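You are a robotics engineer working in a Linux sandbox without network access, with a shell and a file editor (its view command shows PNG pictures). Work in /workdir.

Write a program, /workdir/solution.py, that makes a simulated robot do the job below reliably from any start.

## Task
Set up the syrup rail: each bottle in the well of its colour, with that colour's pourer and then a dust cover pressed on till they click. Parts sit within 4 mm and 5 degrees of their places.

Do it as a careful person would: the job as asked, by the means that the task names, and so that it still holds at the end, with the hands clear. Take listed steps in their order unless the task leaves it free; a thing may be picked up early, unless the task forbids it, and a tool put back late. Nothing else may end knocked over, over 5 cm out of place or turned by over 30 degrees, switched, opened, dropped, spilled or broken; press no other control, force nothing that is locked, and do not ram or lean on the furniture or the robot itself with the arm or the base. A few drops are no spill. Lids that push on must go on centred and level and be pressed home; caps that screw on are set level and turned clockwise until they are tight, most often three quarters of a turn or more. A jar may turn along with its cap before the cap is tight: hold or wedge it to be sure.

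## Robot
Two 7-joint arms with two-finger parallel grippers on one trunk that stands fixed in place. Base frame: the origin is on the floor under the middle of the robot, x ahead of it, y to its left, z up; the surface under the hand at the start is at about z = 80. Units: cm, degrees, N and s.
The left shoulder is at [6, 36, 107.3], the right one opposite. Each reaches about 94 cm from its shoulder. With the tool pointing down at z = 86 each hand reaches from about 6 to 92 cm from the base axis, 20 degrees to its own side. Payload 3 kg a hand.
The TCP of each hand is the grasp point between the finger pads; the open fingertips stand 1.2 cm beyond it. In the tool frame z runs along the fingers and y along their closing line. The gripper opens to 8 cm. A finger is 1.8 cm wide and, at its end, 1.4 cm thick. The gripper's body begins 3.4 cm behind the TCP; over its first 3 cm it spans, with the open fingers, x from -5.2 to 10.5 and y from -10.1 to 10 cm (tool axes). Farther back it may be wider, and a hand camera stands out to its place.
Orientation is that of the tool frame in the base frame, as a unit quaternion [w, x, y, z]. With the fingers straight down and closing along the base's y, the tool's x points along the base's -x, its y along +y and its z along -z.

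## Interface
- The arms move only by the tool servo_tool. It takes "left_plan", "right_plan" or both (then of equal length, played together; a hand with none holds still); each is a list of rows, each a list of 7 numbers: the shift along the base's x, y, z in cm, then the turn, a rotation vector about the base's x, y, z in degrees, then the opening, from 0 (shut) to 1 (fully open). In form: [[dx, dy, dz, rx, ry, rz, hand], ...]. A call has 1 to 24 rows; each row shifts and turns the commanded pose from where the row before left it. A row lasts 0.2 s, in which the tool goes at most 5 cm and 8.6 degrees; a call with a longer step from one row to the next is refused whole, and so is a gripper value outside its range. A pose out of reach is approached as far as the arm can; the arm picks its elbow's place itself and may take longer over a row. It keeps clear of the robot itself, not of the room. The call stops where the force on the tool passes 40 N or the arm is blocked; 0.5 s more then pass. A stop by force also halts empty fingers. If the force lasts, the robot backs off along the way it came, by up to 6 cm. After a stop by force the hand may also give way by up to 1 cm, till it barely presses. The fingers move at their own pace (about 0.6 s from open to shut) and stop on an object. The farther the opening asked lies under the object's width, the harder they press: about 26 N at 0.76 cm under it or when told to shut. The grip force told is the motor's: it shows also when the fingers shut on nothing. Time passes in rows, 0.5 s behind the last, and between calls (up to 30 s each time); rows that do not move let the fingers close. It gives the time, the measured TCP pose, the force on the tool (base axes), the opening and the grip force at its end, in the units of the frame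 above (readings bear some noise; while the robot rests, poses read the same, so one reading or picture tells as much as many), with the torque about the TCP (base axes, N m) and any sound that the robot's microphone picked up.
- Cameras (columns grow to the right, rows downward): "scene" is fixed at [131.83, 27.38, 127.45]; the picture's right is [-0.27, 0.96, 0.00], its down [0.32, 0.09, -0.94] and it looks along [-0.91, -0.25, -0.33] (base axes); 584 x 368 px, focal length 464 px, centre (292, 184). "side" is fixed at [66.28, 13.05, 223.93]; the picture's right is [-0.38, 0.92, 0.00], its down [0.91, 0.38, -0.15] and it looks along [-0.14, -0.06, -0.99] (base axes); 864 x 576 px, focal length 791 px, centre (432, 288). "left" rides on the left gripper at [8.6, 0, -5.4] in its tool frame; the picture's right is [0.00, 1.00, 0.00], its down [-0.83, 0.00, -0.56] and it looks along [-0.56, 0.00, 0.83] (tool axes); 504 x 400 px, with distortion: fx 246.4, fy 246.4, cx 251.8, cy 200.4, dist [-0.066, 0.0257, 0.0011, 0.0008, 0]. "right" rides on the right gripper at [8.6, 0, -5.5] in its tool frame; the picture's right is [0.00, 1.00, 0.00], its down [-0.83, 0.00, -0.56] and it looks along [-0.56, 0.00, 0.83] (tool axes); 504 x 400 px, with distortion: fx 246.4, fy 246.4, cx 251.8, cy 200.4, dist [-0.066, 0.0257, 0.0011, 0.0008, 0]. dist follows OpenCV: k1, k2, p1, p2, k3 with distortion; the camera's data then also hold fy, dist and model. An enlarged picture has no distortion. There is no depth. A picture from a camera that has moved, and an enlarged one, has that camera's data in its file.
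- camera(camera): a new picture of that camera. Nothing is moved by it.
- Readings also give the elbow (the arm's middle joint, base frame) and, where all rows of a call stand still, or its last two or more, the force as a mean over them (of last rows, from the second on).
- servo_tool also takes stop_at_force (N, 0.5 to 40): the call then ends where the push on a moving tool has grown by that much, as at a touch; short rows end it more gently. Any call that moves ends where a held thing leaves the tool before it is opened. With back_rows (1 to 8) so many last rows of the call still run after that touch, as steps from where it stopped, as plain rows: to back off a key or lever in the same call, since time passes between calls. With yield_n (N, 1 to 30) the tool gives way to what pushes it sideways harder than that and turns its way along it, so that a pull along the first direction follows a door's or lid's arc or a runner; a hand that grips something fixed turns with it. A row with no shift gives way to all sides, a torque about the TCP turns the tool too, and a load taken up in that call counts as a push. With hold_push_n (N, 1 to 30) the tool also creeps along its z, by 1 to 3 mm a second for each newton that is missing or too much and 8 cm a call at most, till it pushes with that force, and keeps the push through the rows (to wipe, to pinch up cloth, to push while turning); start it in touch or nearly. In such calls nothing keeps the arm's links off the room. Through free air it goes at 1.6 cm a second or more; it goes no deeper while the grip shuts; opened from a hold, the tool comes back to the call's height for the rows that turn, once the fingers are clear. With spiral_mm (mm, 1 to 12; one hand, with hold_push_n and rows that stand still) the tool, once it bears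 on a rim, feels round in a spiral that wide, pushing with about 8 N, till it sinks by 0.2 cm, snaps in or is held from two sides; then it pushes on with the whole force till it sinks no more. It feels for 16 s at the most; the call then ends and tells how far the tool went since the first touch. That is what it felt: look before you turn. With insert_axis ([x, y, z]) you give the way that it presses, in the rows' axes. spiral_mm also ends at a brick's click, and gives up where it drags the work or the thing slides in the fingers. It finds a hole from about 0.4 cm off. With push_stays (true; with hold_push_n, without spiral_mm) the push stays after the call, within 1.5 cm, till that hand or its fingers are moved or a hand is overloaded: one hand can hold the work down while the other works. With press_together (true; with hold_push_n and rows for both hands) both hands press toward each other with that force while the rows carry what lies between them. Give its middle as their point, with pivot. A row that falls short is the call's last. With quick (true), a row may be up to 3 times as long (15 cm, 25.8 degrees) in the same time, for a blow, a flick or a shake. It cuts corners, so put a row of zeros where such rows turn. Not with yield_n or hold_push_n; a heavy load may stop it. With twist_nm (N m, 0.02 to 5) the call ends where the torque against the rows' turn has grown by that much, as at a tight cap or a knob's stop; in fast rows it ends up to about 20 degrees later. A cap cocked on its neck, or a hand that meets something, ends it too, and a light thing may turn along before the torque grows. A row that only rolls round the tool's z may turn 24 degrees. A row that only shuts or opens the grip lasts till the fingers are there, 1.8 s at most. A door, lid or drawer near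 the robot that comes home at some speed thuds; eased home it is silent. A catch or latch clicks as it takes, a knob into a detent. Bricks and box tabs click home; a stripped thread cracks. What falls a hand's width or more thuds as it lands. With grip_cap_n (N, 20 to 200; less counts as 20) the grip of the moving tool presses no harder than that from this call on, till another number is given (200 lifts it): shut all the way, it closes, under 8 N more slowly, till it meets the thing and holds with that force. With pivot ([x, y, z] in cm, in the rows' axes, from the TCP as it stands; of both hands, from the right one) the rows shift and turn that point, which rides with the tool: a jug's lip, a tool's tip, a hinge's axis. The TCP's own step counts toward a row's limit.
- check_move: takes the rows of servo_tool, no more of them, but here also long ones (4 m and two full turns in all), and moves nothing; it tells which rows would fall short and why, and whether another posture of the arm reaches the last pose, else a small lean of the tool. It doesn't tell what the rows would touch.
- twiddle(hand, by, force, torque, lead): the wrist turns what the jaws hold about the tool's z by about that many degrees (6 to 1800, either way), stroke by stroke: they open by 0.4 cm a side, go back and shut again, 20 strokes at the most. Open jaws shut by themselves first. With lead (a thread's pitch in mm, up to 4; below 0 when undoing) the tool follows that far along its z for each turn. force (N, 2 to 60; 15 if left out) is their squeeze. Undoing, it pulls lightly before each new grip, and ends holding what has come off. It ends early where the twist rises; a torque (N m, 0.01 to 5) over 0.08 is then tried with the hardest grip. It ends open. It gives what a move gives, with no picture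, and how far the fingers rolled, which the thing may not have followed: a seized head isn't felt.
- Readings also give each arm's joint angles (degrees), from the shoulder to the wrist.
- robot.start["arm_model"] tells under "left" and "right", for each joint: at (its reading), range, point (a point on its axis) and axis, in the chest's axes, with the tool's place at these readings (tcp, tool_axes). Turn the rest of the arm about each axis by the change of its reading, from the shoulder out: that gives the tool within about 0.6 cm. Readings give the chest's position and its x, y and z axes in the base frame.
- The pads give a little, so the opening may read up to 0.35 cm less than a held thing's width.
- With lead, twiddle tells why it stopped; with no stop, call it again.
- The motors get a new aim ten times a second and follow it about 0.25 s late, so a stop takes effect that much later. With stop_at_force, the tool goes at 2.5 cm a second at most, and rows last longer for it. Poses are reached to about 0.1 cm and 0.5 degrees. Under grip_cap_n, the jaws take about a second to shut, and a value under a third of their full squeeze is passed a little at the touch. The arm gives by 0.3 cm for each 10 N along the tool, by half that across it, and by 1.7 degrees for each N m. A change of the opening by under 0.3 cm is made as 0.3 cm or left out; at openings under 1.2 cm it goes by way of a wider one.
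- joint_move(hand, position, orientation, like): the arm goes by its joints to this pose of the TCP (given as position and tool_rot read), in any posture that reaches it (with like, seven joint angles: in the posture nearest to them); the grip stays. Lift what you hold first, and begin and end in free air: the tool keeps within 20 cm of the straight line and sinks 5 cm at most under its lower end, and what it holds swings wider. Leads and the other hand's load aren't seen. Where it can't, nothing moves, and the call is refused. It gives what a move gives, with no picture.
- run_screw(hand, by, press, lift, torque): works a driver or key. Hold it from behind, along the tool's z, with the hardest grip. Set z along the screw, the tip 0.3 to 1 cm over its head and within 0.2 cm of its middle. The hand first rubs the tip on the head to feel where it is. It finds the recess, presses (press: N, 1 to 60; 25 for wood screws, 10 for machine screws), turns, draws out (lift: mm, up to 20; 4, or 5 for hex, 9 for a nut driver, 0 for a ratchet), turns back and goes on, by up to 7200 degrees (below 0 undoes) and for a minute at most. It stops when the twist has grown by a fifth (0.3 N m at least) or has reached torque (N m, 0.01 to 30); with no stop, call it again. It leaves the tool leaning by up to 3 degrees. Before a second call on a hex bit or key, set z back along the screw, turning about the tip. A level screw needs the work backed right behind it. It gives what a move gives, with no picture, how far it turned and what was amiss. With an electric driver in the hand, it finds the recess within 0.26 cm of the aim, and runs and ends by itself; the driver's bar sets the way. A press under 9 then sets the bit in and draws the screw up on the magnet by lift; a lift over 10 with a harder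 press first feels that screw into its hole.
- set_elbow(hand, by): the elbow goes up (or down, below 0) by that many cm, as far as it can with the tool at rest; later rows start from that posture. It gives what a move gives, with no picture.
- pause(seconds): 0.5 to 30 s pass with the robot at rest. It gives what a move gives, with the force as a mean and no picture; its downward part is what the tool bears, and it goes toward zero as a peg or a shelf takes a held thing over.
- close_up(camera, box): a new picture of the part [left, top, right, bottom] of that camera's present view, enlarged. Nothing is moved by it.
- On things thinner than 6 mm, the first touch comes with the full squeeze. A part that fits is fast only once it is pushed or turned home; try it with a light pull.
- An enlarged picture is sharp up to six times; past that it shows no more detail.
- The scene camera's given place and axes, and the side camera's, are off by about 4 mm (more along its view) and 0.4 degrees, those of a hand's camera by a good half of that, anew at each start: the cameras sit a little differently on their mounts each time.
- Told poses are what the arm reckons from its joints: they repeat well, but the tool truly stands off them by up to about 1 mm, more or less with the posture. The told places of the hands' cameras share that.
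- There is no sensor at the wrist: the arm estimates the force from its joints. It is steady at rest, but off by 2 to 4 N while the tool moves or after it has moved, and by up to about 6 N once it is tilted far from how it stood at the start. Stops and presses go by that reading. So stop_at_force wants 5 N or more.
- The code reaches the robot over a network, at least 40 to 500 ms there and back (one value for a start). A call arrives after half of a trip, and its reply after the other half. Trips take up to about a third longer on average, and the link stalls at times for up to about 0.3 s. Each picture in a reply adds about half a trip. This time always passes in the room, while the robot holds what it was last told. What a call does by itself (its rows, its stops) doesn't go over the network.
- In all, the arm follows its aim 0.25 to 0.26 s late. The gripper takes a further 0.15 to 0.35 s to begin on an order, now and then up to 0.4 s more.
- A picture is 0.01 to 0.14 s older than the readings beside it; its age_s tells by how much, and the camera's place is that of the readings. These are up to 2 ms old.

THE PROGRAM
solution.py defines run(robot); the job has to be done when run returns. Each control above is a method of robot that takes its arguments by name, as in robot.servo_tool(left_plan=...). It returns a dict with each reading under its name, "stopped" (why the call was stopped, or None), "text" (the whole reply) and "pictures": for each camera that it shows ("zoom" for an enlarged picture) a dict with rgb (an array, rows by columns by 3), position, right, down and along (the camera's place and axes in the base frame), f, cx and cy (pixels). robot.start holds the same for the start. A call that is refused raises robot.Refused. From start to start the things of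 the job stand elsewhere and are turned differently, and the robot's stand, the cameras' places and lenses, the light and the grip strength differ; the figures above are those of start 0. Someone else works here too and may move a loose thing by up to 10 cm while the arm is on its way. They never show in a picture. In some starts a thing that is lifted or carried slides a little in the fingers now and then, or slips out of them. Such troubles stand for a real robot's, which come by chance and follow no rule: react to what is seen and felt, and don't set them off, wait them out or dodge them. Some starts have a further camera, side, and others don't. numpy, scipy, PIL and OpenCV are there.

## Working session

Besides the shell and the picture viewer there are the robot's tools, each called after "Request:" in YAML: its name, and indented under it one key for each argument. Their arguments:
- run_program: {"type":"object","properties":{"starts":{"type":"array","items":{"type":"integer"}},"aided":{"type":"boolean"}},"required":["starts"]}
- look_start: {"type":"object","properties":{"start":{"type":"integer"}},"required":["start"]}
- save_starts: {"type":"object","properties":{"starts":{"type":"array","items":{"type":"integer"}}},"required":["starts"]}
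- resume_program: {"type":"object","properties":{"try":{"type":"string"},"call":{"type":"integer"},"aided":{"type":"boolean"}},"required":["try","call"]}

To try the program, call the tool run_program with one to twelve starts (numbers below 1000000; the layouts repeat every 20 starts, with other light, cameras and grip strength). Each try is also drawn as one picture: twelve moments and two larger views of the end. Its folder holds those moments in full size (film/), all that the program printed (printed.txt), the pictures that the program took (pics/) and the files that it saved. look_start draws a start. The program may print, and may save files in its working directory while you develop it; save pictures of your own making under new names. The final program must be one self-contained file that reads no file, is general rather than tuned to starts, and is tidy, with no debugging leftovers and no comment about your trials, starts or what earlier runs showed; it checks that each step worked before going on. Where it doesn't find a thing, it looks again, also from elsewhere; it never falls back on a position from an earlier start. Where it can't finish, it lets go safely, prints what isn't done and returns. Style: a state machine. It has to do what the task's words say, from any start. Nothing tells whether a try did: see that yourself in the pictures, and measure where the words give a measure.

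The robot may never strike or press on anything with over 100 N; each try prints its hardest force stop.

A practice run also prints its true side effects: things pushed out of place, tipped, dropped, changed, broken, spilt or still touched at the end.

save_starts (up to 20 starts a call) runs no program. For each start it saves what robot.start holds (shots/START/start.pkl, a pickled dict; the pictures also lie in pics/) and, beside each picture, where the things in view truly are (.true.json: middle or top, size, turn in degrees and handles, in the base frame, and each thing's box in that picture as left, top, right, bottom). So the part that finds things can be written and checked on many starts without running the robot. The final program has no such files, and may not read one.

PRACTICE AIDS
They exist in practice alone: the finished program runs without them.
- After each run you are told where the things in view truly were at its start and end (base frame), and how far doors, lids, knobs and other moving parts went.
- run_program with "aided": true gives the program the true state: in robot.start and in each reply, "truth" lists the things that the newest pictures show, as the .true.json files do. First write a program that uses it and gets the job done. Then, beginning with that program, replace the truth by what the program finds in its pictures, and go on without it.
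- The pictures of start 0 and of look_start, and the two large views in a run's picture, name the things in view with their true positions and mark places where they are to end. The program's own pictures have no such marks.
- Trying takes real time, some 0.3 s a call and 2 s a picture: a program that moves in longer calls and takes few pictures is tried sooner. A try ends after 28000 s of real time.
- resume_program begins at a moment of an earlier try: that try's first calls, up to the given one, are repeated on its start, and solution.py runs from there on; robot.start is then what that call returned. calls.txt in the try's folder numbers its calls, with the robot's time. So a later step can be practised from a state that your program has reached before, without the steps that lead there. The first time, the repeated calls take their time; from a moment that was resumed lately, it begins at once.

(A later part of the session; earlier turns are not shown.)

View /workdir/runs/013_start9/film.png

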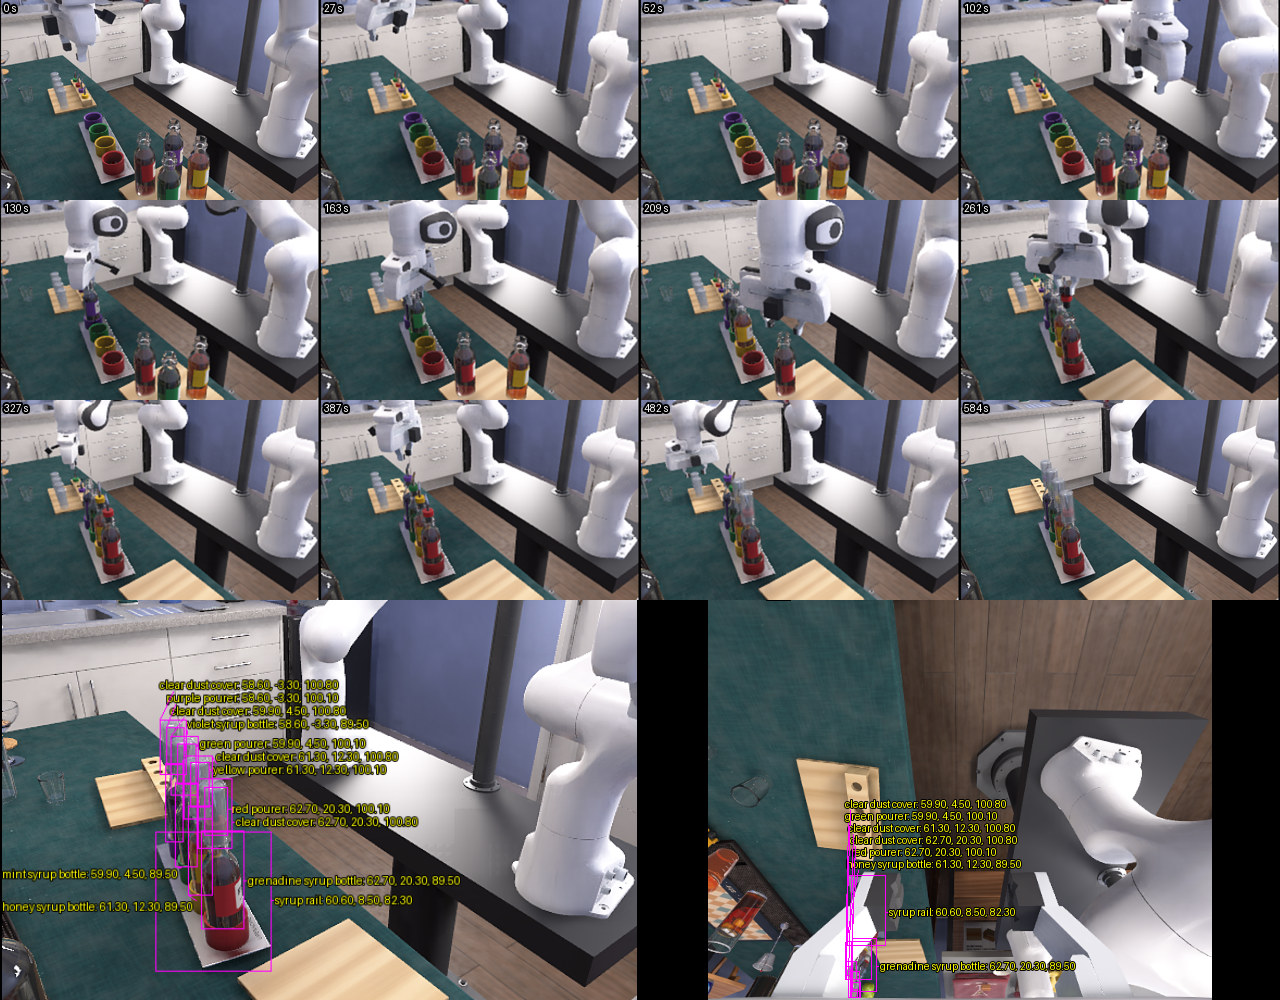

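```bash
cd /workdir && wc -l src/*.py && cat src/00_head.py src/10_things.py src/20_vision.py
```

```text
  108 src/00_head.py
  134 src/10_things.py
  247 src/20_vision.py
   46 src/30_ground.py
  181 src/40_arm.py
   65 src/50_plan.py
  391 src/60_job.py
 1172 total
"""Sets up the syrup rail: bottles into their wells, then pourers, then dust covers.

Units are cm, degrees and N in the robot's base frame.  A hand pose is the vector
(x, y, z, yaw, lean_x, lean_y): the fingers point down with the camera towards the
azimuth `yaw`, and are then leaned by the given angles towards +x and +y.
"""
import itertools
from collections import Counter
from dataclasses import dataclass, field, replace
from enum import Enum

import cv2
import numpy as np
from scipy import ndimage, optimize, sparse
from scipy.spatial import KDTree
from scipy.spatial.distance import cdist, pdist
from scipy.spatial.transform import Rotation

UP = np.array([0.0, 0.0, 1.0])
TABLE = 80.0
BOARD = 0.9                         # the thickness of the boards that parts are laid out on


class Trouble(Exception):
    """A step did not go as planned."""


class Dropped(Trouble):
    """The held part left the fingers."""


# ---------------------------------------------------------------- geometry

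def unit(v):
    v = np.asarray(v, float)
    return v / np.maximum(np.linalg.norm(v, axis=-1, keepdims=True), 1e-9)


def heading(degrees):
    a = np.radians(degrees)
    return np.stack([np.cos(a), np.sin(a), np.zeros_like(a)], -1)


def azimuth(v):
    v = np.asarray(v, float)
    return np.degrees(np.arctan2(v[..., 1], v[..., 0]))


def wrap(degrees):
    return (degrees + 180.0) % 360.0 - 180.0


def apart(a, b):
    """Distance between points as seen from above."""
    return np.linalg.norm(np.asarray(a)[..., :2] - np.asarray(b)[..., :2], axis=-1)


def at_height(point, z):
    return np.array([point[0], point[1], z], float)


def excess(values, limit):
    return np.maximum(values - limit, 0)


def combinations(*choices):
    """One flat array for each list of choices, which together run through all their combinations."""
    return [grid.ravel() for grid in np.meshgrid(*choices, indexing="ij")]


def grid_round(centre, reach, step=0.6):
    """Points at height 0 that fill a circle."""
    offsets = np.mgrid[-reach:reach:step, -reach:reach:step, 0:1].reshape(3, -1).T
    return at_height(centre, 0) + offsets[np.linalg.norm(offsets, axis=1) <= reach]


def leaning(lean):
    return Rotation.from_rotvec(np.stack([lean[..., 1], -lean[..., 0], 0 * lean[..., 0]], -1), degrees=True)


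def attitude(pose):
    """The tool's rotation in a hand pose (or in an array of them)."""
    yaw = Rotation.from_rotvec(pose[..., 3:4] * UP, degrees=True)
    return leaning(pose[..., 4:6]) * yaw * Rotation.from_rotvec([np.pi, 0, 0])


def pose_of(position, rotation):
    fingers = rotation.apply(UP)
    lean = unit(fingers[:2]) * np.degrees(np.arccos(np.clip(-fingers[2], -1, 1)))
    return np.array([*position, azimuth((leaning(lean).inv() * rotation).apply([1, 0, 0])), *lean])


def pitched(tool_point, points, yaws, pitches):
    """Hand poses that bring a point of the tool's frame to `points`, with the fingers leaning to the camera's side."""
    poses = np.zeros((len(yaws), 6))
    poses[:, 3], poses[:, 4:] = yaws, np.reshape(pitches, (-1, 1)) * heading(yaws)[:, :2]
    poses[:, :3] = points - attitude(poses).apply(tool_point)
    return poses


def shifted(pose, shift):
    return pose + np.array([*shift, 0, 0, 0])


def no_lower(pose, z):
    return shifted(pose, excess(z, pose[2]) * UP)


# ---------------------------------------------------------------- the things

COLOURS = ("red", "yellow", "green", "purple")
WELL_PITCH = 8.0
PAD = np.array([0.0, 0.0, 0.25])    # the middle of the finger pads in the tool's frame


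@dataclass(frozen=True)
class Piece:
    """A convex stretch of a round thing: (radius, height) corners, its paint and its say in a fit."""
    corners: tuple
    paint: str                      # {} stands for the thing's colour, "glass" for any change of colour
    weight: float = 1.0
    ends: tuple = (True, True)      # whether its lower and its upper end face show in that paint


def ring(radius, height, paint, weight=1.0):
    return Piece(((radius, height - 0.05), (radius, height)), paint, weight)


@dataclass(frozen=True)
class Kind:
    """The shape of a round thing, with heights taken from its foot, and how it is handled."""
    name: str
    height: float
    radius: float
    paint: str                      # what catches the eye first
    pieces: tuple                   # its outline; the first piece is what it is known by
    top: tuple                      # its outline from straight above
    balls: tuple                    # (height, radius) of balls that fill it
    stands: tuple                   # the heights over the table at which its foot may be found
    seat: float = 0.0               # the height of its foot, when home, over the floor of the well
    entry: float = 0.0              # how far it goes in or on
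    grip: tuple = ()                # the height at which it is taken, and the width there
    lying_grip: tuple = ()
    opening: float = 0.0            # how much wider than that the fingers open
    most_pitch: float = 0.0
    clicks: bool = True

    @property
    def mark(self):
        """The height of the middle of its first piece."""
        return (self.pieces[0].corners[0][1] + self.pieces[0].corners[-1][1]) / 2


CUP = Piece(((2.97, 0), (2.97, 3.8)), "{}")
COLLAR = Piece(((1.35, 2.2), (1.35, 3.5)), "{}")
SHELL = Piece(((1.71, 0), (1.71, 7.3), (1.5, 7.85), (1.0, 8.1)), "pale")

WELL = Kind("well", 3.8, 2.97, "{}", pieces=(CUP,), top=(CUP,), balls=((1.2, 3.6),), stands=(0.8,))
BOTTLE = Kind("bottle", 17.5, 2.5, "{}",
              pieces=(Piece(((2.5, 5.2), (2.5, 10.3)), "{} label", 1.0, (False, False)),
                      Piece(((2.47, 0.1), (2.47, 11.4), (2.2, 12.5), (1.26, 14.3)), "glass"),
                      Piece(((1.26, 14.3), (1.26, 17.5)), "glass", 0.3)),
              top=(ring(2.45, 11.4, "glass"), ring(0.93, 17.5, "glass", 0.5), ring(0.84, 16.5, "glass", 0.5)),
              balls=((2.5, 2.6), (5, 2.6), (7.5, 2.6), (10, 2.6), (12, 2.3), (14.5, 1.4), (16, 1.65)),
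              stands=(0.0, BOARD), seat=0.0, entry=3.8, grip=(14.7, 3.05), lying_grip=(8.0, 5.0), opening=2.4,
              most_pitch=20, clicks=False)
POURER = Kind("pourer", 7.9, 1.35, "{}",
              pieces=(COLLAR, Piece(((0.85, 0), (1.0, 2.2)), "black", 0.5, (True, False)),
                      Piece(((0.41, 3.5), (0.41, 5.6)), "glass", 0.3, (False, False))),
              top=(COLLAR,), balls=((1, 1.05), (2.6, 1.45), (4.5, 0.5), (5.5, 0.6), (6.8, 1.25)),
              stands=(0.0, 1.3), seat=15.3, entry=2.2, grip=(4.95, 0.8), lying_grip=(4.8, 0.8), opening=2.4, most_pitch=40)
COVER = Kind("cover", 8.1, 1.7, "pale", pieces=(SHELL,), top=(SHELL,), balls=((1.5, 1.8), (3.2, 1.8), (4.9, 1.8), (6.4, 1.8)),
             stands=(0.0, BOARD), seat=15.9, entry=2.9, grip=(5.6, 3.4), lying_grip=(5.6, 3.4), opening=1.3, most_pitch=40)
STACK = (WELL, BOTTLE, POURER, COVER)


@dataclass(eq=False)
class Thing:
    kind: Kind
    colour: str
    foot: np.ndarray                # the middle of its lower end
    axis: np.ndarray = field(default_factory=UP.copy)
    score: float = 0.0              # how well it fits the pictures
    bend: float = None              # the azimuth towards which a pourer's spout is bent

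    def __str__(self):
        return " ".join(filter(None, (self.colour, self.kind.name)))

    def at(self, height):
        return self.foot + height * self.axis

    @property
    def mark(self):
        return self.at(self.kind.mark)

    @property
    def upright(self):
        return self.axis[2] > 0.9

    @property
    def grip(self):
        return self.kind.grip if self.upright else self.kind.lying_grip

    @property
    def balls(self):
        return np.array([[*self.at(height), radius] for height, radius in self.kind.balls])

    def overlaps(self, other):
        mine, theirs = self.balls, other.balls
        return np.any(cdist(mine[:, :3], theirs[:, :3]) < 0.7 * (mine[:, 3:] + theirs[:, 3]))


def balls_of(things):
    return np.concatenate([np.zeros((0, 4))] + [thing.balls for thing in things])


def hand_boxes(gap):
    """The hand as boxes in the tool's frame, rows of (low corner, high corner); the first four are the fingers."""
    y = gap / 2
    return np.array([
        [[-0.9, y, -0.7], [0.9, y + 1.4, 1.2]], [[-0.9, -y - 1.4, -0.7], [0.9, -y, 1.2]],
        [[-1.1, y + 0.4, -3.45], [1.1, y + 2.7, -0.7]], [[-1.1, -y - 2.7, -3.45], [1.1, -y - 0.4, -0.7]],
        [[-2.1, -10.1, -5.0], [2.1, 10.1, -3.45]], [[-3.2, -10.3, -10.5], [3.2, 10.3, -5.0]],
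        [[-5.2, -1.5, -8.2], [-2.1, 1.5, -4.5]], [[2.1, -1.6, -8.2], [10.6, 1.6, -4.6]],
        [[-5.2, -5.2, -27.0], [5.2, 5.2, -10.5]]])


def corners_of(boxes):
    picks = np.array(list(itertools.product((0, 1), repeat=3)))
    return boxes[:, picks, np.arange(3)]


def box_clearance(poses, boxes, balls):
    """For each hand pose, the least distance between boxes that ride on the tool and balls."""
    local = (balls[:, :3] - poses[:, None, :3]) @ attitude(poses).as_matrix()
    least = np.full(len(poses), 99.0)
    for low, high in boxes:
        outside = np.linalg.norm(local - np.clip(local, low, high), axis=-1)
        least = np.minimum(least, np.min(outside - balls[:, 3], 1, initial=99.0))
    return least


# ---------------------------------------------------------------- seeing

def ramp(values, zero, one):
    return np.clip((values - zero) / (one - zero), 0, 1)


def paints_of(rgb):
    """Maps of how much each pixel looks like each paint, from 0 to 1."""
    rgb = cv2.GaussianBlur(rgb.astype(np.float32), (0, 0), 0.6)
    log = np.log(rgb + 4)
    u, v, light = log[..., 0] - log[..., 1], log[..., 2] - log[..., 1], rgb.max(-1)
    tint, lit = np.hypot(u, v), ramp(light, 35, 70)
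    paints = {
        "red": ramp(u, 0.3, 0.55) * ramp(v, -0.35, -0.15) * ramp(u - v, 0.15, 0.4) * lit,
        "yellow": ramp(v + 0.5 * u, -0.3, -0.55) * ramp(u, -0.25, -0.08) * ramp(u, 0.6, 0.4) * lit,
        "green": ramp(v, -0.1, -0.28) * ramp(u, -0.1, -0.35) * lit,
        "purple": ramp(v, 0.16, 0.38) * ramp(u, -0.05, 0.12) * ramp(v - u, -0.2, 0) * lit,
        "pale": 4 * ramp(tint, 0.7, 0) * ramp(light, 20, 110),
        "black": ramp(light, 110, 70) * ramp(u, -0.35, -0.12),
        "cloth": ramp(u, -0.15, -0.25) * ramp(v, -0.25, -0.15) * ramp(light, 25, 40) * ramp(light, 170, 140),
        "glass": log + 2 * (log - log.mean(-1, keepdims=True))}
    for colour in COLOURS:
        paints[colour + " label"] = np.maximum(paints[colour], ramp(tint, 0.38, 0.06) * ramp(light, 110, 150))
    return paints


class View:
    """A picture together with the camera that took it."""

    def __init__(self, picture, mount=np.zeros(6), fingers=()):
        self.picture = picture
        self.focal = np.array([picture["f"], picture.get("fy", picture["f"])])
        self.centre = np.array([picture["cx"], picture["cy"]]) - 0.5
        self.dist = np.array(picture.get("dist", np.zeros(5)), float)
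        self.remount(mount)
        self.paints, self.blurred = paints_of(picture["rgb"]), {}
        self.paints["seen"] = np.ones(picture["rgb"].shape[:2], np.float32)
        for corners in fingers:
            hull = cv2.convexHull(self.project(corners).astype(np.int32))
            cv2.fillConvexPoly(self.paints["seen"], hull, 0)

    def hide(self, balls):
        """Leaves what the balls cover out of account."""
        for (column, row), radius in zip(self.project(balls[:, :3]), 1.15 * balls[:, 3] * self.scale(balls[:, :3])):
            cv2.circle(self.paints["seen"], (int(column), int(row)), int(radius) + 1, 0, -1)

    def remount(self, mount):
        """Corrects the camera's told place by a shift and a turn in its own axes."""
        axes = np.array([self.picture[key] for key in ("right", "down", "along")], float)
        self.eye = self.picture["position"] + mount[:3] @ axes
        self.axes = Rotation.from_rotvec(mount[3:], degrees=True).as_matrix() @ axes

    def project(self, points):
        local = (points - self.eye) @ self.axes.T
        flat = local[..., :2] / np.maximum(local[..., 2:], 0.5)
        if self.dist.any():
            k1, k2, p1, p2, k3 = self.dist
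            r2 = np.minimum(np.sum(flat * flat, -1, keepdims=True), 3.0)
            flat = flat * (1 + r2 * (k1 + r2 * (k2 + r2 * k3)) + 2 * flat @ [[p2], [p1]]) + r2 * [p2, p1]
        return flat * self.focal + self.centre

    def scale(self, points):
        """Pixels to the cm at each point."""
        return self.focal[0] / np.maximum((points - self.eye) @ self.axes[2], 5.0)

    def sample(self, paint, pixels, blur=0.0):
        key = paint, round(blur)
        if key not in self.blurred:
            self.blurred[key] = cv2.GaussianBlur(self.paints[paint], (0, 0), key[1]) if key[1] else self.paints[paint]
        flat = pixels.reshape(-1, 2).astype(np.float32)
        padded = np.resize(flat, (len(flat) // 1024 + 1, 1024, 2))
        values = cv2.remap(self.blurred[key], padded, None, cv2.INTER_LINEAR, borderValue=0)
        return values.reshape(-1, *values.shape[2:])[:len(flat)].reshape(pixels.shape[:-1] + values.shape[2:])


def outline(piece, feet, axes, eye, steps):
    """The outline of a piece in many poses as seen from `eye`: closed lines of points, and which of them count."""
    corners = np.array(piece.corners, float)
    rise = np.sum((eye - feet) * axes, -1, keepdims=True)
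    across = eye - feet - rise * axes
    facing = unit(across + 1e-6)
    slopes = np.diff(corners[:, 0]) / np.diff(corners[:, 1])
    limit = (corners[:-1, 0] + slopes * (rise - corners[:-1, 1])) / (np.linalg.norm(across, axis=-1, keepdims=True) + 1e-6)
    lower = np.pi * (rise < corners[0, 1]) * piece.ends[0]
    upper = np.pi * (rise > corners[-1, 1]) * piece.ends[1]
    angles = np.repeat(np.concatenate([lower, np.arccos(np.clip(limit, -1, 1)), upper], -1), 2, -1)[:, 1:-1]
    knots = np.arange(angles.shape[1])
    blend = np.maximum(0, 1 - abs(np.linspace(0, knots[-1], steps * knots[-1] + 1)[:, None] - knots))
    angles, shape = angles @ blend.T, blend @ np.repeat(corners, 2, 0)
    angles, shape = np.concatenate([angles, -angles[:, ::-1]], -1), np.concatenate([shape, shape[::-1]])
    rim = np.cos(angles)[..., None] * facing[:, None] + np.sin(angles)[..., None] * np.cross(axes, facing)[:, None]
    points = feet[:, None] + shape[:, 1:] * axes[:, None] + shape[:, :1] * rim
    return points, abs(np.sin(angles[:, 1:-1])) > 1e-4


def match(kind, colour, feet, axes, views, slack, steps=12):
    """How well each pose's outline lies on edges in the views, within `slack` cm: from about 0 to 1."""
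    total, weights = np.zeros(len(feet)), np.zeros(len(feet))
    for view, piece in itertools.product(views, kind.pieces):
        points, counts = outline(piece, feet, axes, view.eye, steps)
        pixels = view.project(points)
        edges, pixels = (pixels[:, 2:] - pixels[:, :-2]) / 2, pixels[:, 1:-1]
        scale = view.scale(feet + axes * piece.corners[-1][1])[:, None]
        reach = np.maximum(slack * scale, 1.0)
        inward = reach[..., None] * unit(edges[..., ::-1] * [1, -1])
        inside, outside = (view.sample(piece.paint.format(colour), pixels + sign * inward, np.median(reach) / 2)
                           for sign in (1, -1))
        if piece.paint == "glass":
            contrast = np.tanh(np.linalg.norm(inside - outside, axis=-1) / 1.2)
        else:
            contrast = np.tanh(1.6 * (inside - outside))
        seen = np.minimum(view.sample("seen", pixels + inward), view.sample("seen", pixels - inward))
        lengths = piece.weight * counts * np.linalg.norm(edges, axis=-1)
        lengths /= np.maximum(lengths.sum(1, keepdims=True) / piece.weight, 2 * piece.corners[0][0] * scale)
        total += np.sum(lengths * seen * contrast, 1)
        weights += np.sum(lengths * (0.9 * seen + 0.1), 1)
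    return total / np.maximum(weights, 1e-6)


def climb(score, spread, slacks, count):
    """Searches round zero, ever more finely, for the parameters with the best `score(parameters, slack)`."""
    random = np.random.default_rng(0)
    best, spread = np.zeros(len(spread)), np.array(spread, float)
    for slack in slacks:
        tries = best + spread * random.standard_normal((count, len(spread)))
        tries[0] = best
        good = tries[np.argsort(-score(tries, slack))[:count // 7]]
        best, spread = good.mean(0), 0.35 * spread + 0.65 * np.sqrt(good.var(0) + (good.mean(0) - best) ** 2)
    return best, score(best[None], slacks[-1])[0]


def refine(thing, views, spread=(0.5, 0.5, 0), turn=(0, 0, 0), slack=0.1):
    """The pose near the thing's that fits the views best; `spread` (cm) and `turn` (degrees) say how far to seek."""
    pivot = thing.kind.mark

    def poses(steps):
        axes = Rotation.from_rotvec(steps[:, 3:], degrees=True).apply(thing.axis)
        return thing.at(pivot) + steps[:, :3] - pivot * axes, axes

    def score(steps, now):
        return match(thing.kind, thing.colour, *poses(steps), views, now)

    freedom = np.count_nonzero([*spread, *turn])
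    slacks = np.r_[np.geomspace(max(0.7 * max(spread), slack), slack, 2 + 2 * freedom), [slack] * (1 + freedom)]
    best, value = climb(score, [*spread, *turn], slacks, 14 * (1 + freedom))
    feet, axes = poses(best[None])
    return replace(thing, foot=feet[0], axis=axes[0], score=value)


def share(paint, points, radius, views):
    """How much of the paint shows round each point, on average over the views that see it."""
    total, count = 0.0, 0.01
    for view in views:
        pixels = view.project(points)
        seen = view.sample("seen", pixels)
        total = total + seen * view.sample(paint, pixels, 0.7 * radius * np.median(view.scale(points)))
        count = count + seen
    return total / count


def search(kind, colour, views, places, lying=False, most=6):
    """The poses, at or near the places, in which the views may show such a thing, the likeliest first."""
    rise, paint = kind.radius if lying else kind.mark, kind.paint.format(colour)
    marks = np.concatenate([places + (TABLE + stand + rise) * UP for stand in kind.stands])
    blobs = share(paint, marks, kind.radius, views) - share(paint, marks, 3 * kind.radius, views)
    marks = marks[np.argsort(-blobs)[:min(np.count_nonzero(blobs > 0.02), 1500)]]
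    if not len(marks):
        return []
    ways = heading(np.arange(0.0, 360, 20)) if lying else [UP]
    axes, marks = np.repeat(ways, len(marks), 0), np.tile(marks, (len(ways), 1))
    feet, slack = marks - kind.mark * axes, 0.35 * kind.radius
    scores = np.concatenate([match(kind, colour, feet[i:i + 1000], axes[i:i + 1000], views, slack, 3)
                             for i in range(0, len(feet), 1000)])
    found = []
    while len(found) < most and scores.max() > 0.05:
        best = np.argmax(scores)
        scores[(apart(marks, marks[best]) < (1.5 + lying) * kind.radius) & (axes @ axes[best] > 0)] = 0
        found.append(refine(Thing(kind, colour, feet[best], axes[best]), views, (slack, slack, 0), (0, 0, 10 * lying), 0.25))
    return sorted(found, key=lambda thing: -thing.score)


def from_above(thing, view, reach):
    """The upright thing as a view from above shows it, within `reach` of where it is thought to be."""
    seen = replace(thing, kind=replace(thing.kind, pieces=thing.kind.top))
    feet = grid_round(thing.foot, reach, 0.2) + thing.foot[2] * UP
    seen.foot = feet[np.argmax(match(seen.kind, seen.colour, feet, np.tile(UP, (len(feet), 1)), [view], 0.2, 8))]
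    return replace(refine(seen, [view], (0.15, 0.15, 0.3), slack=0.05), kind=thing.kind)


def bend_of(pourer, view):
    """The azimuth of a pourer's bent spout, which hides part of its collar from above."""
    ways = heading(np.arange(0.0, 360, 10))
    return azimuth(-view.sample(pourer.colour, view.project(pourer.at(3.5) + 0.95 * ways), 1) @ ways)


def label_colour(bottle, views):
    """The colour that shows most on a bottle's label."""
    turns, heights = combinations(np.arange(0.0, 360, 15), (5.6, 7.0, 8.5, 9.9))
    normals = Rotation.align_vectors(bottle.axis, UP)[0].apply(heading(turns))
    points = bottle.foot + heights[:, None] * bottle.axis + BOTTLE.radius * normals
    votes = Counter()
    for view, colour in itertools.product(views, COLOURS):
        facing = excess(np.sum(unit(view.eye - points) * normals, 1), 0.1)
        votes[colour] += facing @ view.sample(colour, view.project(points))
    return max(votes, key=votes.get)


def find_wells(views, places):
    """The four wells: the likeliest choice of one of each colour that stands in an even row, or none."""
    best = []
    for wells in itertools.product(*(search(WELL, colour, views, places) for colour in COLOURS)):
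        feet = np.array([well.foot for well in wells])
        even = np.allclose(np.sort(pdist(feet)), WELL_PITCH * np.array([1, 1, 1, 2, 2, 3]), atol=1.5)
        if even and sum(well.score for well in wells) > sum(well.score for well in best):
            best = list(wells)
    return best


def calibrate(views, wells):
    """The error of a hand camera's mount, from its views of the wells from many sides.  Corrects views and wells."""
    mount = np.zeros(6)
    for spread in (0.4, 0.1):
        sightings = []
        for view, (index, well) in itertools.product(views, enumerate(wells)):
            rim = well.at(WELL.height) + WELL.radius * heading(np.arange(0.0, 360, 45))
            if view.sample("seen", view.project(rim)).min() > 0.99:
                fit = refine(well, [view], (spread, spread, 0), slack=0.06)
                if fit.score > 0.35:
                    sightings.append((view, index, view.project(fit.mark), view.scale(fit.foot)))
        if len(sightings) < 2 * len(views):
            raise Trouble("too few clear views of the wells")

        def misfits(values):
            for view in views:
                view.remount(values[:6])
            marks = [at_height(place, wells[0].mark[2]) for place in values[6:].reshape(-1, 2)]
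            errors = [(view.project(marks[index]) - pixel) / scale / 0.05 for view, index, pixel, scale in sightings]
            return np.concatenate([*errors, values[:6] / 0.25])

        values = optimize.least_squares(misfits, np.concatenate([mount, *(well.foot[:2] for well in wells)]), loss="soft_l1").x
        misfits(values)
        mount = values[:6]
        for well, place in zip(wells, values[6:].reshape(-1, 2)):
            well.foot[:2] = place
    return mount
```

```bash
cd /workdir && cat src/30_ground.py src/40_arm.py src/50_plan.py
```

```text
# ---------------------------------------------------------------- the table

class Ground:
    """A map of how far each spot of the table is from the edge of the bare cloth."""

    STEP = 1.5

    def __init__(self, views):
        grid = np.mgrid[20:100:self.STEP, -80:80:self.STEP, TABLE:TABLE + 1]
        self.spots = grid.reshape(3, -1).T
        cloth = np.max([view.sample("cloth", view.project(self.spots), 2) for view in views], 0) > 0.7
        cloth = ndimage.binary_opening(cloth.reshape(grid.shape[1:3]))
        self.room = self.STEP * ndimage.distance_transform_edt(cloth).ravel()
        self.links = KDTree(self.spots).query_pairs(2.3 * self.STEP, output_type="ndarray").T

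    def distance_to(self, balls):
        return np.min(cdist(self.spots[:, :2], balls[:, :2]) - balls[:, 3], 1, initial=99.0)

    def free_spots(self, near, balls, most=10):
        """Spots with bare cloth all round them, near a point and spread out."""
        room = np.minimum(self.room, self.distance_to(balls))
        cost, spots = apart(self.spots, near) + 6 * excess(9, room) + 999 * (room < 3.5), []
        while len(spots) < most and cost.min() < 999:
            spots.append(self.spots[np.argmin(cost)])
            cost[apart(self.spots, spots[-1]) < 5] = 999
        return np.array(spots).reshape(-1, 3)

    def route(self, start, goal, tall, radius):
        """Points every few cm from start to goal, round the `tall` balls and over bare cloth as far as may be."""
        toll = 1 + 6 * np.exp(-(self.room / 4) ** 2) + 10 * excess(radius + 3.5, self.distance_to(tall))
        rows, columns = self.links
        costs = apart(self.spots[rows], self.spots[columns]) * (toll[rows] + toll[columns])
        first, last = (np.argmin(apart(self.spots, end)) for end in (start, goal))
        graph = sparse.csr_matrix((costs, (rows, columns)), (len(toll), len(toll)))
        onward = sparse.csgraph.dijkstra(graph, directed=False, indices=last, return_predecessors=True)[1]
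        line, here = [start[:2]], first
        while here != last and onward[here] != last:
            here = onward[here]
            line.append(self.spots[here, :2])
        line = np.array(line + [goal[:2]])
        line[1:-1] = (line[:-2] + 2 * line[1:-1] + line[2:]) / 4
        along = np.r_[0, np.cumsum(apart(line[1:], line[:-1]))]
        steps = np.linspace(0, along[-1], int(along[-1] / 3.5) + 2)
        return np.column_stack([np.interp(steps, along, line[:, 0]), np.interp(steps, along, line[:, 1]), 0 * steps])


# ---------------------------------------------------------------- the arms

YAWS = np.arange(-340.0, 341, 10)
NEVER = 1000.0                      # the cost of a pose that won't do


class Arm:
    """One arm with its camera: its readings, a model of its posture, and its moves."""

    UPPER, FORE, FORE_BEND, WRIST_BACK, WRIST_ASIDE, WRIST_RADIUS = 32.66, 39.28, np.radians(12.1), 20.7, 8.8, 7.0

    def __init__(self, robot, name):
        self.robot, self.name = robot, name
        self.side = 1 if name == "left" else -1
        start = robot.start
        self.shoulder = np.array(start["chest position"]) + start["arm_model"][name]["point"][0]
        self.roll_range = start["arm_model"][name]["range"][6]
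        self.home = np.array([*(self.shoulder + [26, 18 * self.side, 11]), 90 * self.side, 0, 0])
        self.read(start)
        self.opening = min(self.gap, 8.0)
        self.clicked = False
        self.load = None            # the held part, in the tool's frame
        self.mount = np.zeros(6)    # the error of the camera's told place
        picture = start["pictures"][name]
        self.eye = self.rotation.inv().apply(picture["position"] - self.pose[:3])
        self.camera_pitch = np.degrees(np.arccos(self.rotation.apply(UP) @ picture["along"]))

    def read(self, reply):
        w, x, y, z = reply[self.name + "_tool_rot"]
        self.rotation = Rotation.from_quat([x, y, z, w])
        self.gap = reply[self.name + "_finger_gap"]
        self.joints = np.array(reply[self.name + "_joint angles"])
        self.pose = pose_of(reply[self.name + "_position"], self.rotation)
        self.pose[3] += 360 * self.side * round((self.joints[6] - self.posture(self.pose[None])[-1][0]) / 360)

    def take(self, part):
        self.load = replace(part, foot=self.rotation.inv().apply(part.foot - self.pose[:3]),
                            axis=self.rotation.inv().apply(part.axis))

    def held(self, pose=None):
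        """The held part as it stands now, or in another hand pose."""
        pose = self.pose if pose is None else pose
        return replace(self.load, foot=pose[:3] + attitude(pose).apply(self.load.foot), axis=attitude(pose).apply(self.load.axis))

    # ---- what poses cost

    def posture(self, poses):
        """Wrist, elbow, stretch and the three wrist angles for an array of poses, with the elbow up."""
        fingers = attitude(poses).apply(UP)
        flange = poses[:, :3] - self.WRIST_BACK * fingers - self.shoulder
        forearm = unit(unit(flange * [1, 1, 0]) - 0.3 * UP)
        for _ in range(8):
            aside = unit(forearm - fingers * np.sum(forearm * fingers, 1, keepdims=True))
            wrist = flange - self.WRIST_ASIDE * aside
            stretch = np.linalg.norm(wrist, axis=1)
            corner = np.arccos(np.clip((self.FORE ** 2 + stretch ** 2 - self.UPPER ** 2) / (2 * self.FORE * stretch), -1, 1))
            slope = (np.arcsin(wrist[:, 2] / stretch) - corner)[:, None]
            outward = unit(wrist * [1, 1, 0])
            forearm = outward * np.cos(slope - self.FORE_BEND) + UP * np.sin(slope - self.FORE_BEND)
        elbow = wrist - self.FORE * (outward * np.cos(slope) + UP * np.sin(slope))
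        twist = np.degrees(np.arccos(np.clip(np.sum(unit(np.cross(forearm, fingers)) * np.cross(UP, outward), 1), -1, 1)))
        bend = np.degrees(np.arccos(np.clip(np.sum(forearm * fingers, 1), -1, 1)))
        neutral = azimuth(outward) + wrap(azimuth(leaning(poses[:, 4:]).inv().apply(aside)) - azimuth(outward))
        roll = self.side * (poses[:, 3] - neutral) - 180
        return wrist + self.shoulder, elbow + self.shoulder, stretch, twist, bend, roll

    def strain(self, poses):
        """How awkward each pose is for the arm."""
        _, _, stretch, twist, bend, roll = self.posture(poses)
        spare = np.minimum(roll - self.roll_range[0], self.roll_range[1] - roll)
        cost = ((excess(stretch, 63) / 3) ** 2 + (excess(32, stretch) / 4) ** 2 + (excess(28, bend) / 8) ** 2
                + (twist / 60) ** 2 + (excess(40, spare) / 20) ** 2)
        return cost + NEVER * ((stretch > 70.5) | (spare < 12) | (twist > 125) | (bend > 150))

    def clearance(self, poses, balls, gap=None):
        """The least distance of hand, wrist and load from the balls and from the table, in each pose."""
        boxes, turns = hand_boxes(self.opening if gap is None else max(gap, self.gap)), attitude(poses).as_matrix()
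        least = box_clearance(poses, boxes, balls)
        least = np.minimum(least, poses[:, 2] - TABLE + np.min(turns[:, 2] @ corners_of(boxes[4:]).reshape(-1, 3).T, 1))
        riders = [(self.posture(poses)[0], self.WRIST_RADIUS)]
        riders += [(poses[:, :3] + turns @ ball[:3], ball[3]) for ball in (self.load.balls if self.load else ())]
        for centres, radius in riders:
            others = np.min(cdist(centres, balls[:, :3]) - balls[:, 3], 1, initial=99.0)
            least = np.minimum(least, np.minimum(others, centres[:, 2] - TABLE - BOARD) - radius)
        return least

    def viewpoint(self, point, distance, slants, balls, pitches=np.arange(0.0, 46, 5), aims=(-26, -4), shun=None):
        """The easiest pose for a look at a point, along a line that slants from the upright by one of `slants`.

        `aims` says how far below the middle of the picture the point may be; yaws near `shun` are avoided."""
        yaws, pitches, slants = combinations(YAWS, pitches, slants)
        aim = pitches + slants - self.camera_pitch
        yaws, pitches, slants, aim = (values[(aim >= aims[0]) & (aim <= aims[1])] for values in (yaws, pitches, slants, aim))
        sight = np.cos(np.radians(slants))[:, None] * UP + np.sin(np.radians(slants))[:, None] * heading(yaws)
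        poses = pitched(self.eye, point + distance * sight, yaws, pitches)
        offsets = balls[:, :3] - point
        along = sight @ offsets.T
        beside = np.sqrt(excess(np.sum(offsets ** 2, 1), along ** 2)) - balls[:, 3]
        hidden = np.any((along > 3) & (beside < 2) & (np.hypot(*offsets[:, :2].T) > 2), 1)
        cost = (self.strain(poses) + crowding(self.clearance(poses, balls) - 1) + ((aim - np.mean(aims)) / 20) ** 2 + 5 * hidden
                + abs(yaws - self.pose[3]) / 150 + apart(poses, self.pose) / 50)
        if shun is not None:
            cost += 10 * (abs(wrap(yaws - shun)) < 35)
        if cost.min() >= NEVER:
            raise Trouble("the %s camera cannot get a view" % self.name)
        return poses[np.argmin(cost)]

    # ---- moving

    def rows(self, pose, goal, speed):
        count = int(max(1, np.ceil(np.linalg.norm(goal[:3] - pose[:3]) / (0.2 * speed)),
                        np.ceil((abs(goal[3] - pose[3]) + np.linalg.norm(goal[4:] - pose[4:])) / 8)))
        poses = np.linspace(pose, goal, count + 1)
        turns = attitude(poses)
        turns = (turns[1:] * turns[:-1].inv()).as_rotvec(degrees=True)
        return np.column_stack([np.diff(poses[:, :3], axis=0), turns, np.full(count, self.opening / 8)]).tolist()

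    def move(self, *goals, speed=20.0, force=None, rest=0):
        """Goes through the poses at `speed` (cm/s).  Returns whether a touch of `force` ended the move."""
        rows, poses = [], [self.pose, *goals]
        for pose, goal in zip(poses, goals):
            rows += self.rows(pose, goal, speed)
        rows += [[0, 0, 0, 0, 0, 0, self.opening / 8]] * rest
        for first in range(0, len(rows), 24):
            if self.servo(rows[first:first + 24], **({"stop_at_force": force} if force else {})):
                if force:
                    return True
                raise Trouble("the %s hand met something" % self.name)
        return False

    def servo(self, rows, **options):
        reply = self.robot.servo_tool(**{self.name + "_plan": rows}, **options)
        self.read(reply)
        self.clicked |= any(word in str(reply.get("heard")) for word in ("snap", "click"))
        if self.load and (self.gap < 0.4 or "left the tool" in (reply["stopped"] or "")):
            part, self.load = self.load, None
            raise Dropped("the %s slipped out of the %s hand" % (part, self.name))
        if any("out of reach" in key for key in reply):
            raise Trouble("the %s arm fell short" % self.name)
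        return bool(reply["stopped"])

    def set_opening(self, opening):
        self.opening = min(opening, 8.0)
        self.move(rest=4)

    def travel(self, goal, balls, lowest=0.0):
        """Goes to a pose by the lowest clear way: up if need be, across, and down."""
        for z in max(min(self.pose[2], goal[2]), lowest) + np.arange(0.0, 40):
            out, back = no_lower(self.pose, z), no_lower(goal, z)
            if self.clearance(np.linspace(out, back, 40), balls, self.opening).min() > 1.5:
                break
        else:
            raise Trouble("the %s hand has no clear way" % self.name)
        if out[2] > self.pose[2]:
            self.move(out)
        self.move(back, rest=1)
        if back[2] > goal[2]:
            self.move(goal, rest=1)

    def go_home(self, balls):
        if np.linalg.norm(self.pose - self.home) > 2:
            self.travel(self.home, balls, TABLE + 25)

    # ---- looking

    def view(self, picture):
        fingers = corners_of(hand_boxes(self.gap)[:4] + [[-0.15], [0.15]])
        return View(picture, self.mount, self.pose[:3] + fingers @ self.rotation.as_matrix().T)

    def look(self):
        return self.view(self.robot.camera(camera=self.name)["pictures"][self.name])

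    def look_closely(self, wide, thing, margin):
        """An enlarged view of the part of a wide view that shows a thing and `margin` cm round it."""
        balls = thing.balls
        pixels, radii = wide.project(balls[:, :3]), ((balls[:, 3] + margin) * wide.scale(balls[:, :3]))[:, None]
        size = np.array(wide.picture["rgb"].shape[1::-1])
        low, high = np.clip((pixels - radii).min(0), 0, size - 40), np.clip((pixels + radii).max(0), 40, size)
        return self.view(self.robot.close_up(camera=self.name, box=[int(value) for value in (*low, *high)])["pictures"]["zoom"])


# ---------------------------------------------------------------- planning

@dataclass
class Plan:
    """How an arm takes a part and stands it up elsewhere."""
    cost: float
    arm: Arm
    pitch: float                    # the hand's pitch when the held part is upright
    grip: float                     # the height of the pads over the part's foot
    pick: np.ndarray
    place: np.ndarray

    def holding(self, feet, yaws):
        return pitched(PAD, feet + self.grip * UP, yaws, self.pitch)


def crowding(clearance):
    return 2 * excess(2, clearance) ** 2 + NEVER * (clearance < 0.1)


def grasps(part):
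    """The ways to take a part: hand poses, their cost, and the hand's pitch when the part is upright."""
    point = part.at(part.grip[0])
    if part.upright:
        askew = 0 if part.bend is None else 2 * np.sin(np.radians(YAWS - part.bend)) ** 2
        for pitch in np.arange(0.0, part.kind.most_pitch + 1, 5):
            yield pitched(PAD, point, YAWS, pitch), askew + 2 * (pitch / part.kind.most_pitch) ** 2, pitch
        return
    point[2] = max(point[2], TABLE + 1.55)
    slope = np.degrees(np.arcsin(part.axis[2]))
    for way, lean in itertools.product((1, -1), np.arange(0.0, 51, 5)):
        yaws = azimuth(way * part.axis) + np.array([-360, 0, 360])
        yield pitched(PAD, point, yaws, -way * lean), 0, way * (90 - lean - slope)


def end_costs(arm, poses, balls, gap):
    """What each pose costs as the lower end of a way down."""
    cost = np.maximum(arm.strain(poses), arm.strain(shifted(poses, 8 * UP)))
    possible = cost < NEVER
    if possible.any():
        cost[possible] += crowding(arm.clearance(poses[possible], balls, gap))
    return cost


def best_plan(arms, part, feet, near_pick, near_place):
    """The cheapest plan that brings the part's foot to one of `feet`, the earlier ones preferred, or None."""
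    best, gap = None, part.grip[1] + part.kind.opening
    ranks, yaws = combinations(np.arange(len(feet)), YAWS)
    for arm, (picks, pick_costs, pitch) in itertools.product(arms if len(feet) else (), grasps(part)):
        plan = Plan(0.0, arm, pitch, part.grip[0], None, None)
        pick_costs = pick_costs + end_costs(arm, picks, near_pick, gap)
        pick_costs += NEVER * (box_clearance(picks, hand_boxes(gap)[4:], part.balls) < 0)
        if pick_costs.min() >= NEVER:
            continue
        places = plan.holding(feet[ranks], yaws)
        place_costs = end_costs(arm, places, near_place, gap) + 0.3 * ranks
        i, j = combinations(np.argsort(pick_costs)[:10], np.argsort(place_costs)[:10])
        between = [arm.strain(shifted(picks[i] + part_way * (places[j] - picks[i]), 8 * UP)) for part_way in (0.25, 0.5, 0.75)]
        costs = pick_costs[i] + place_costs[j] + np.max(between, 0) + abs(picks[i, 3] - places[j, 3]) / 90
        k = np.argmin(costs)
        if costs[k] < (best.cost if best else NEVER):
            best = replace(plan, cost=costs[k], pick=picks[i[k]], place=places[j[k]])
    return best
```

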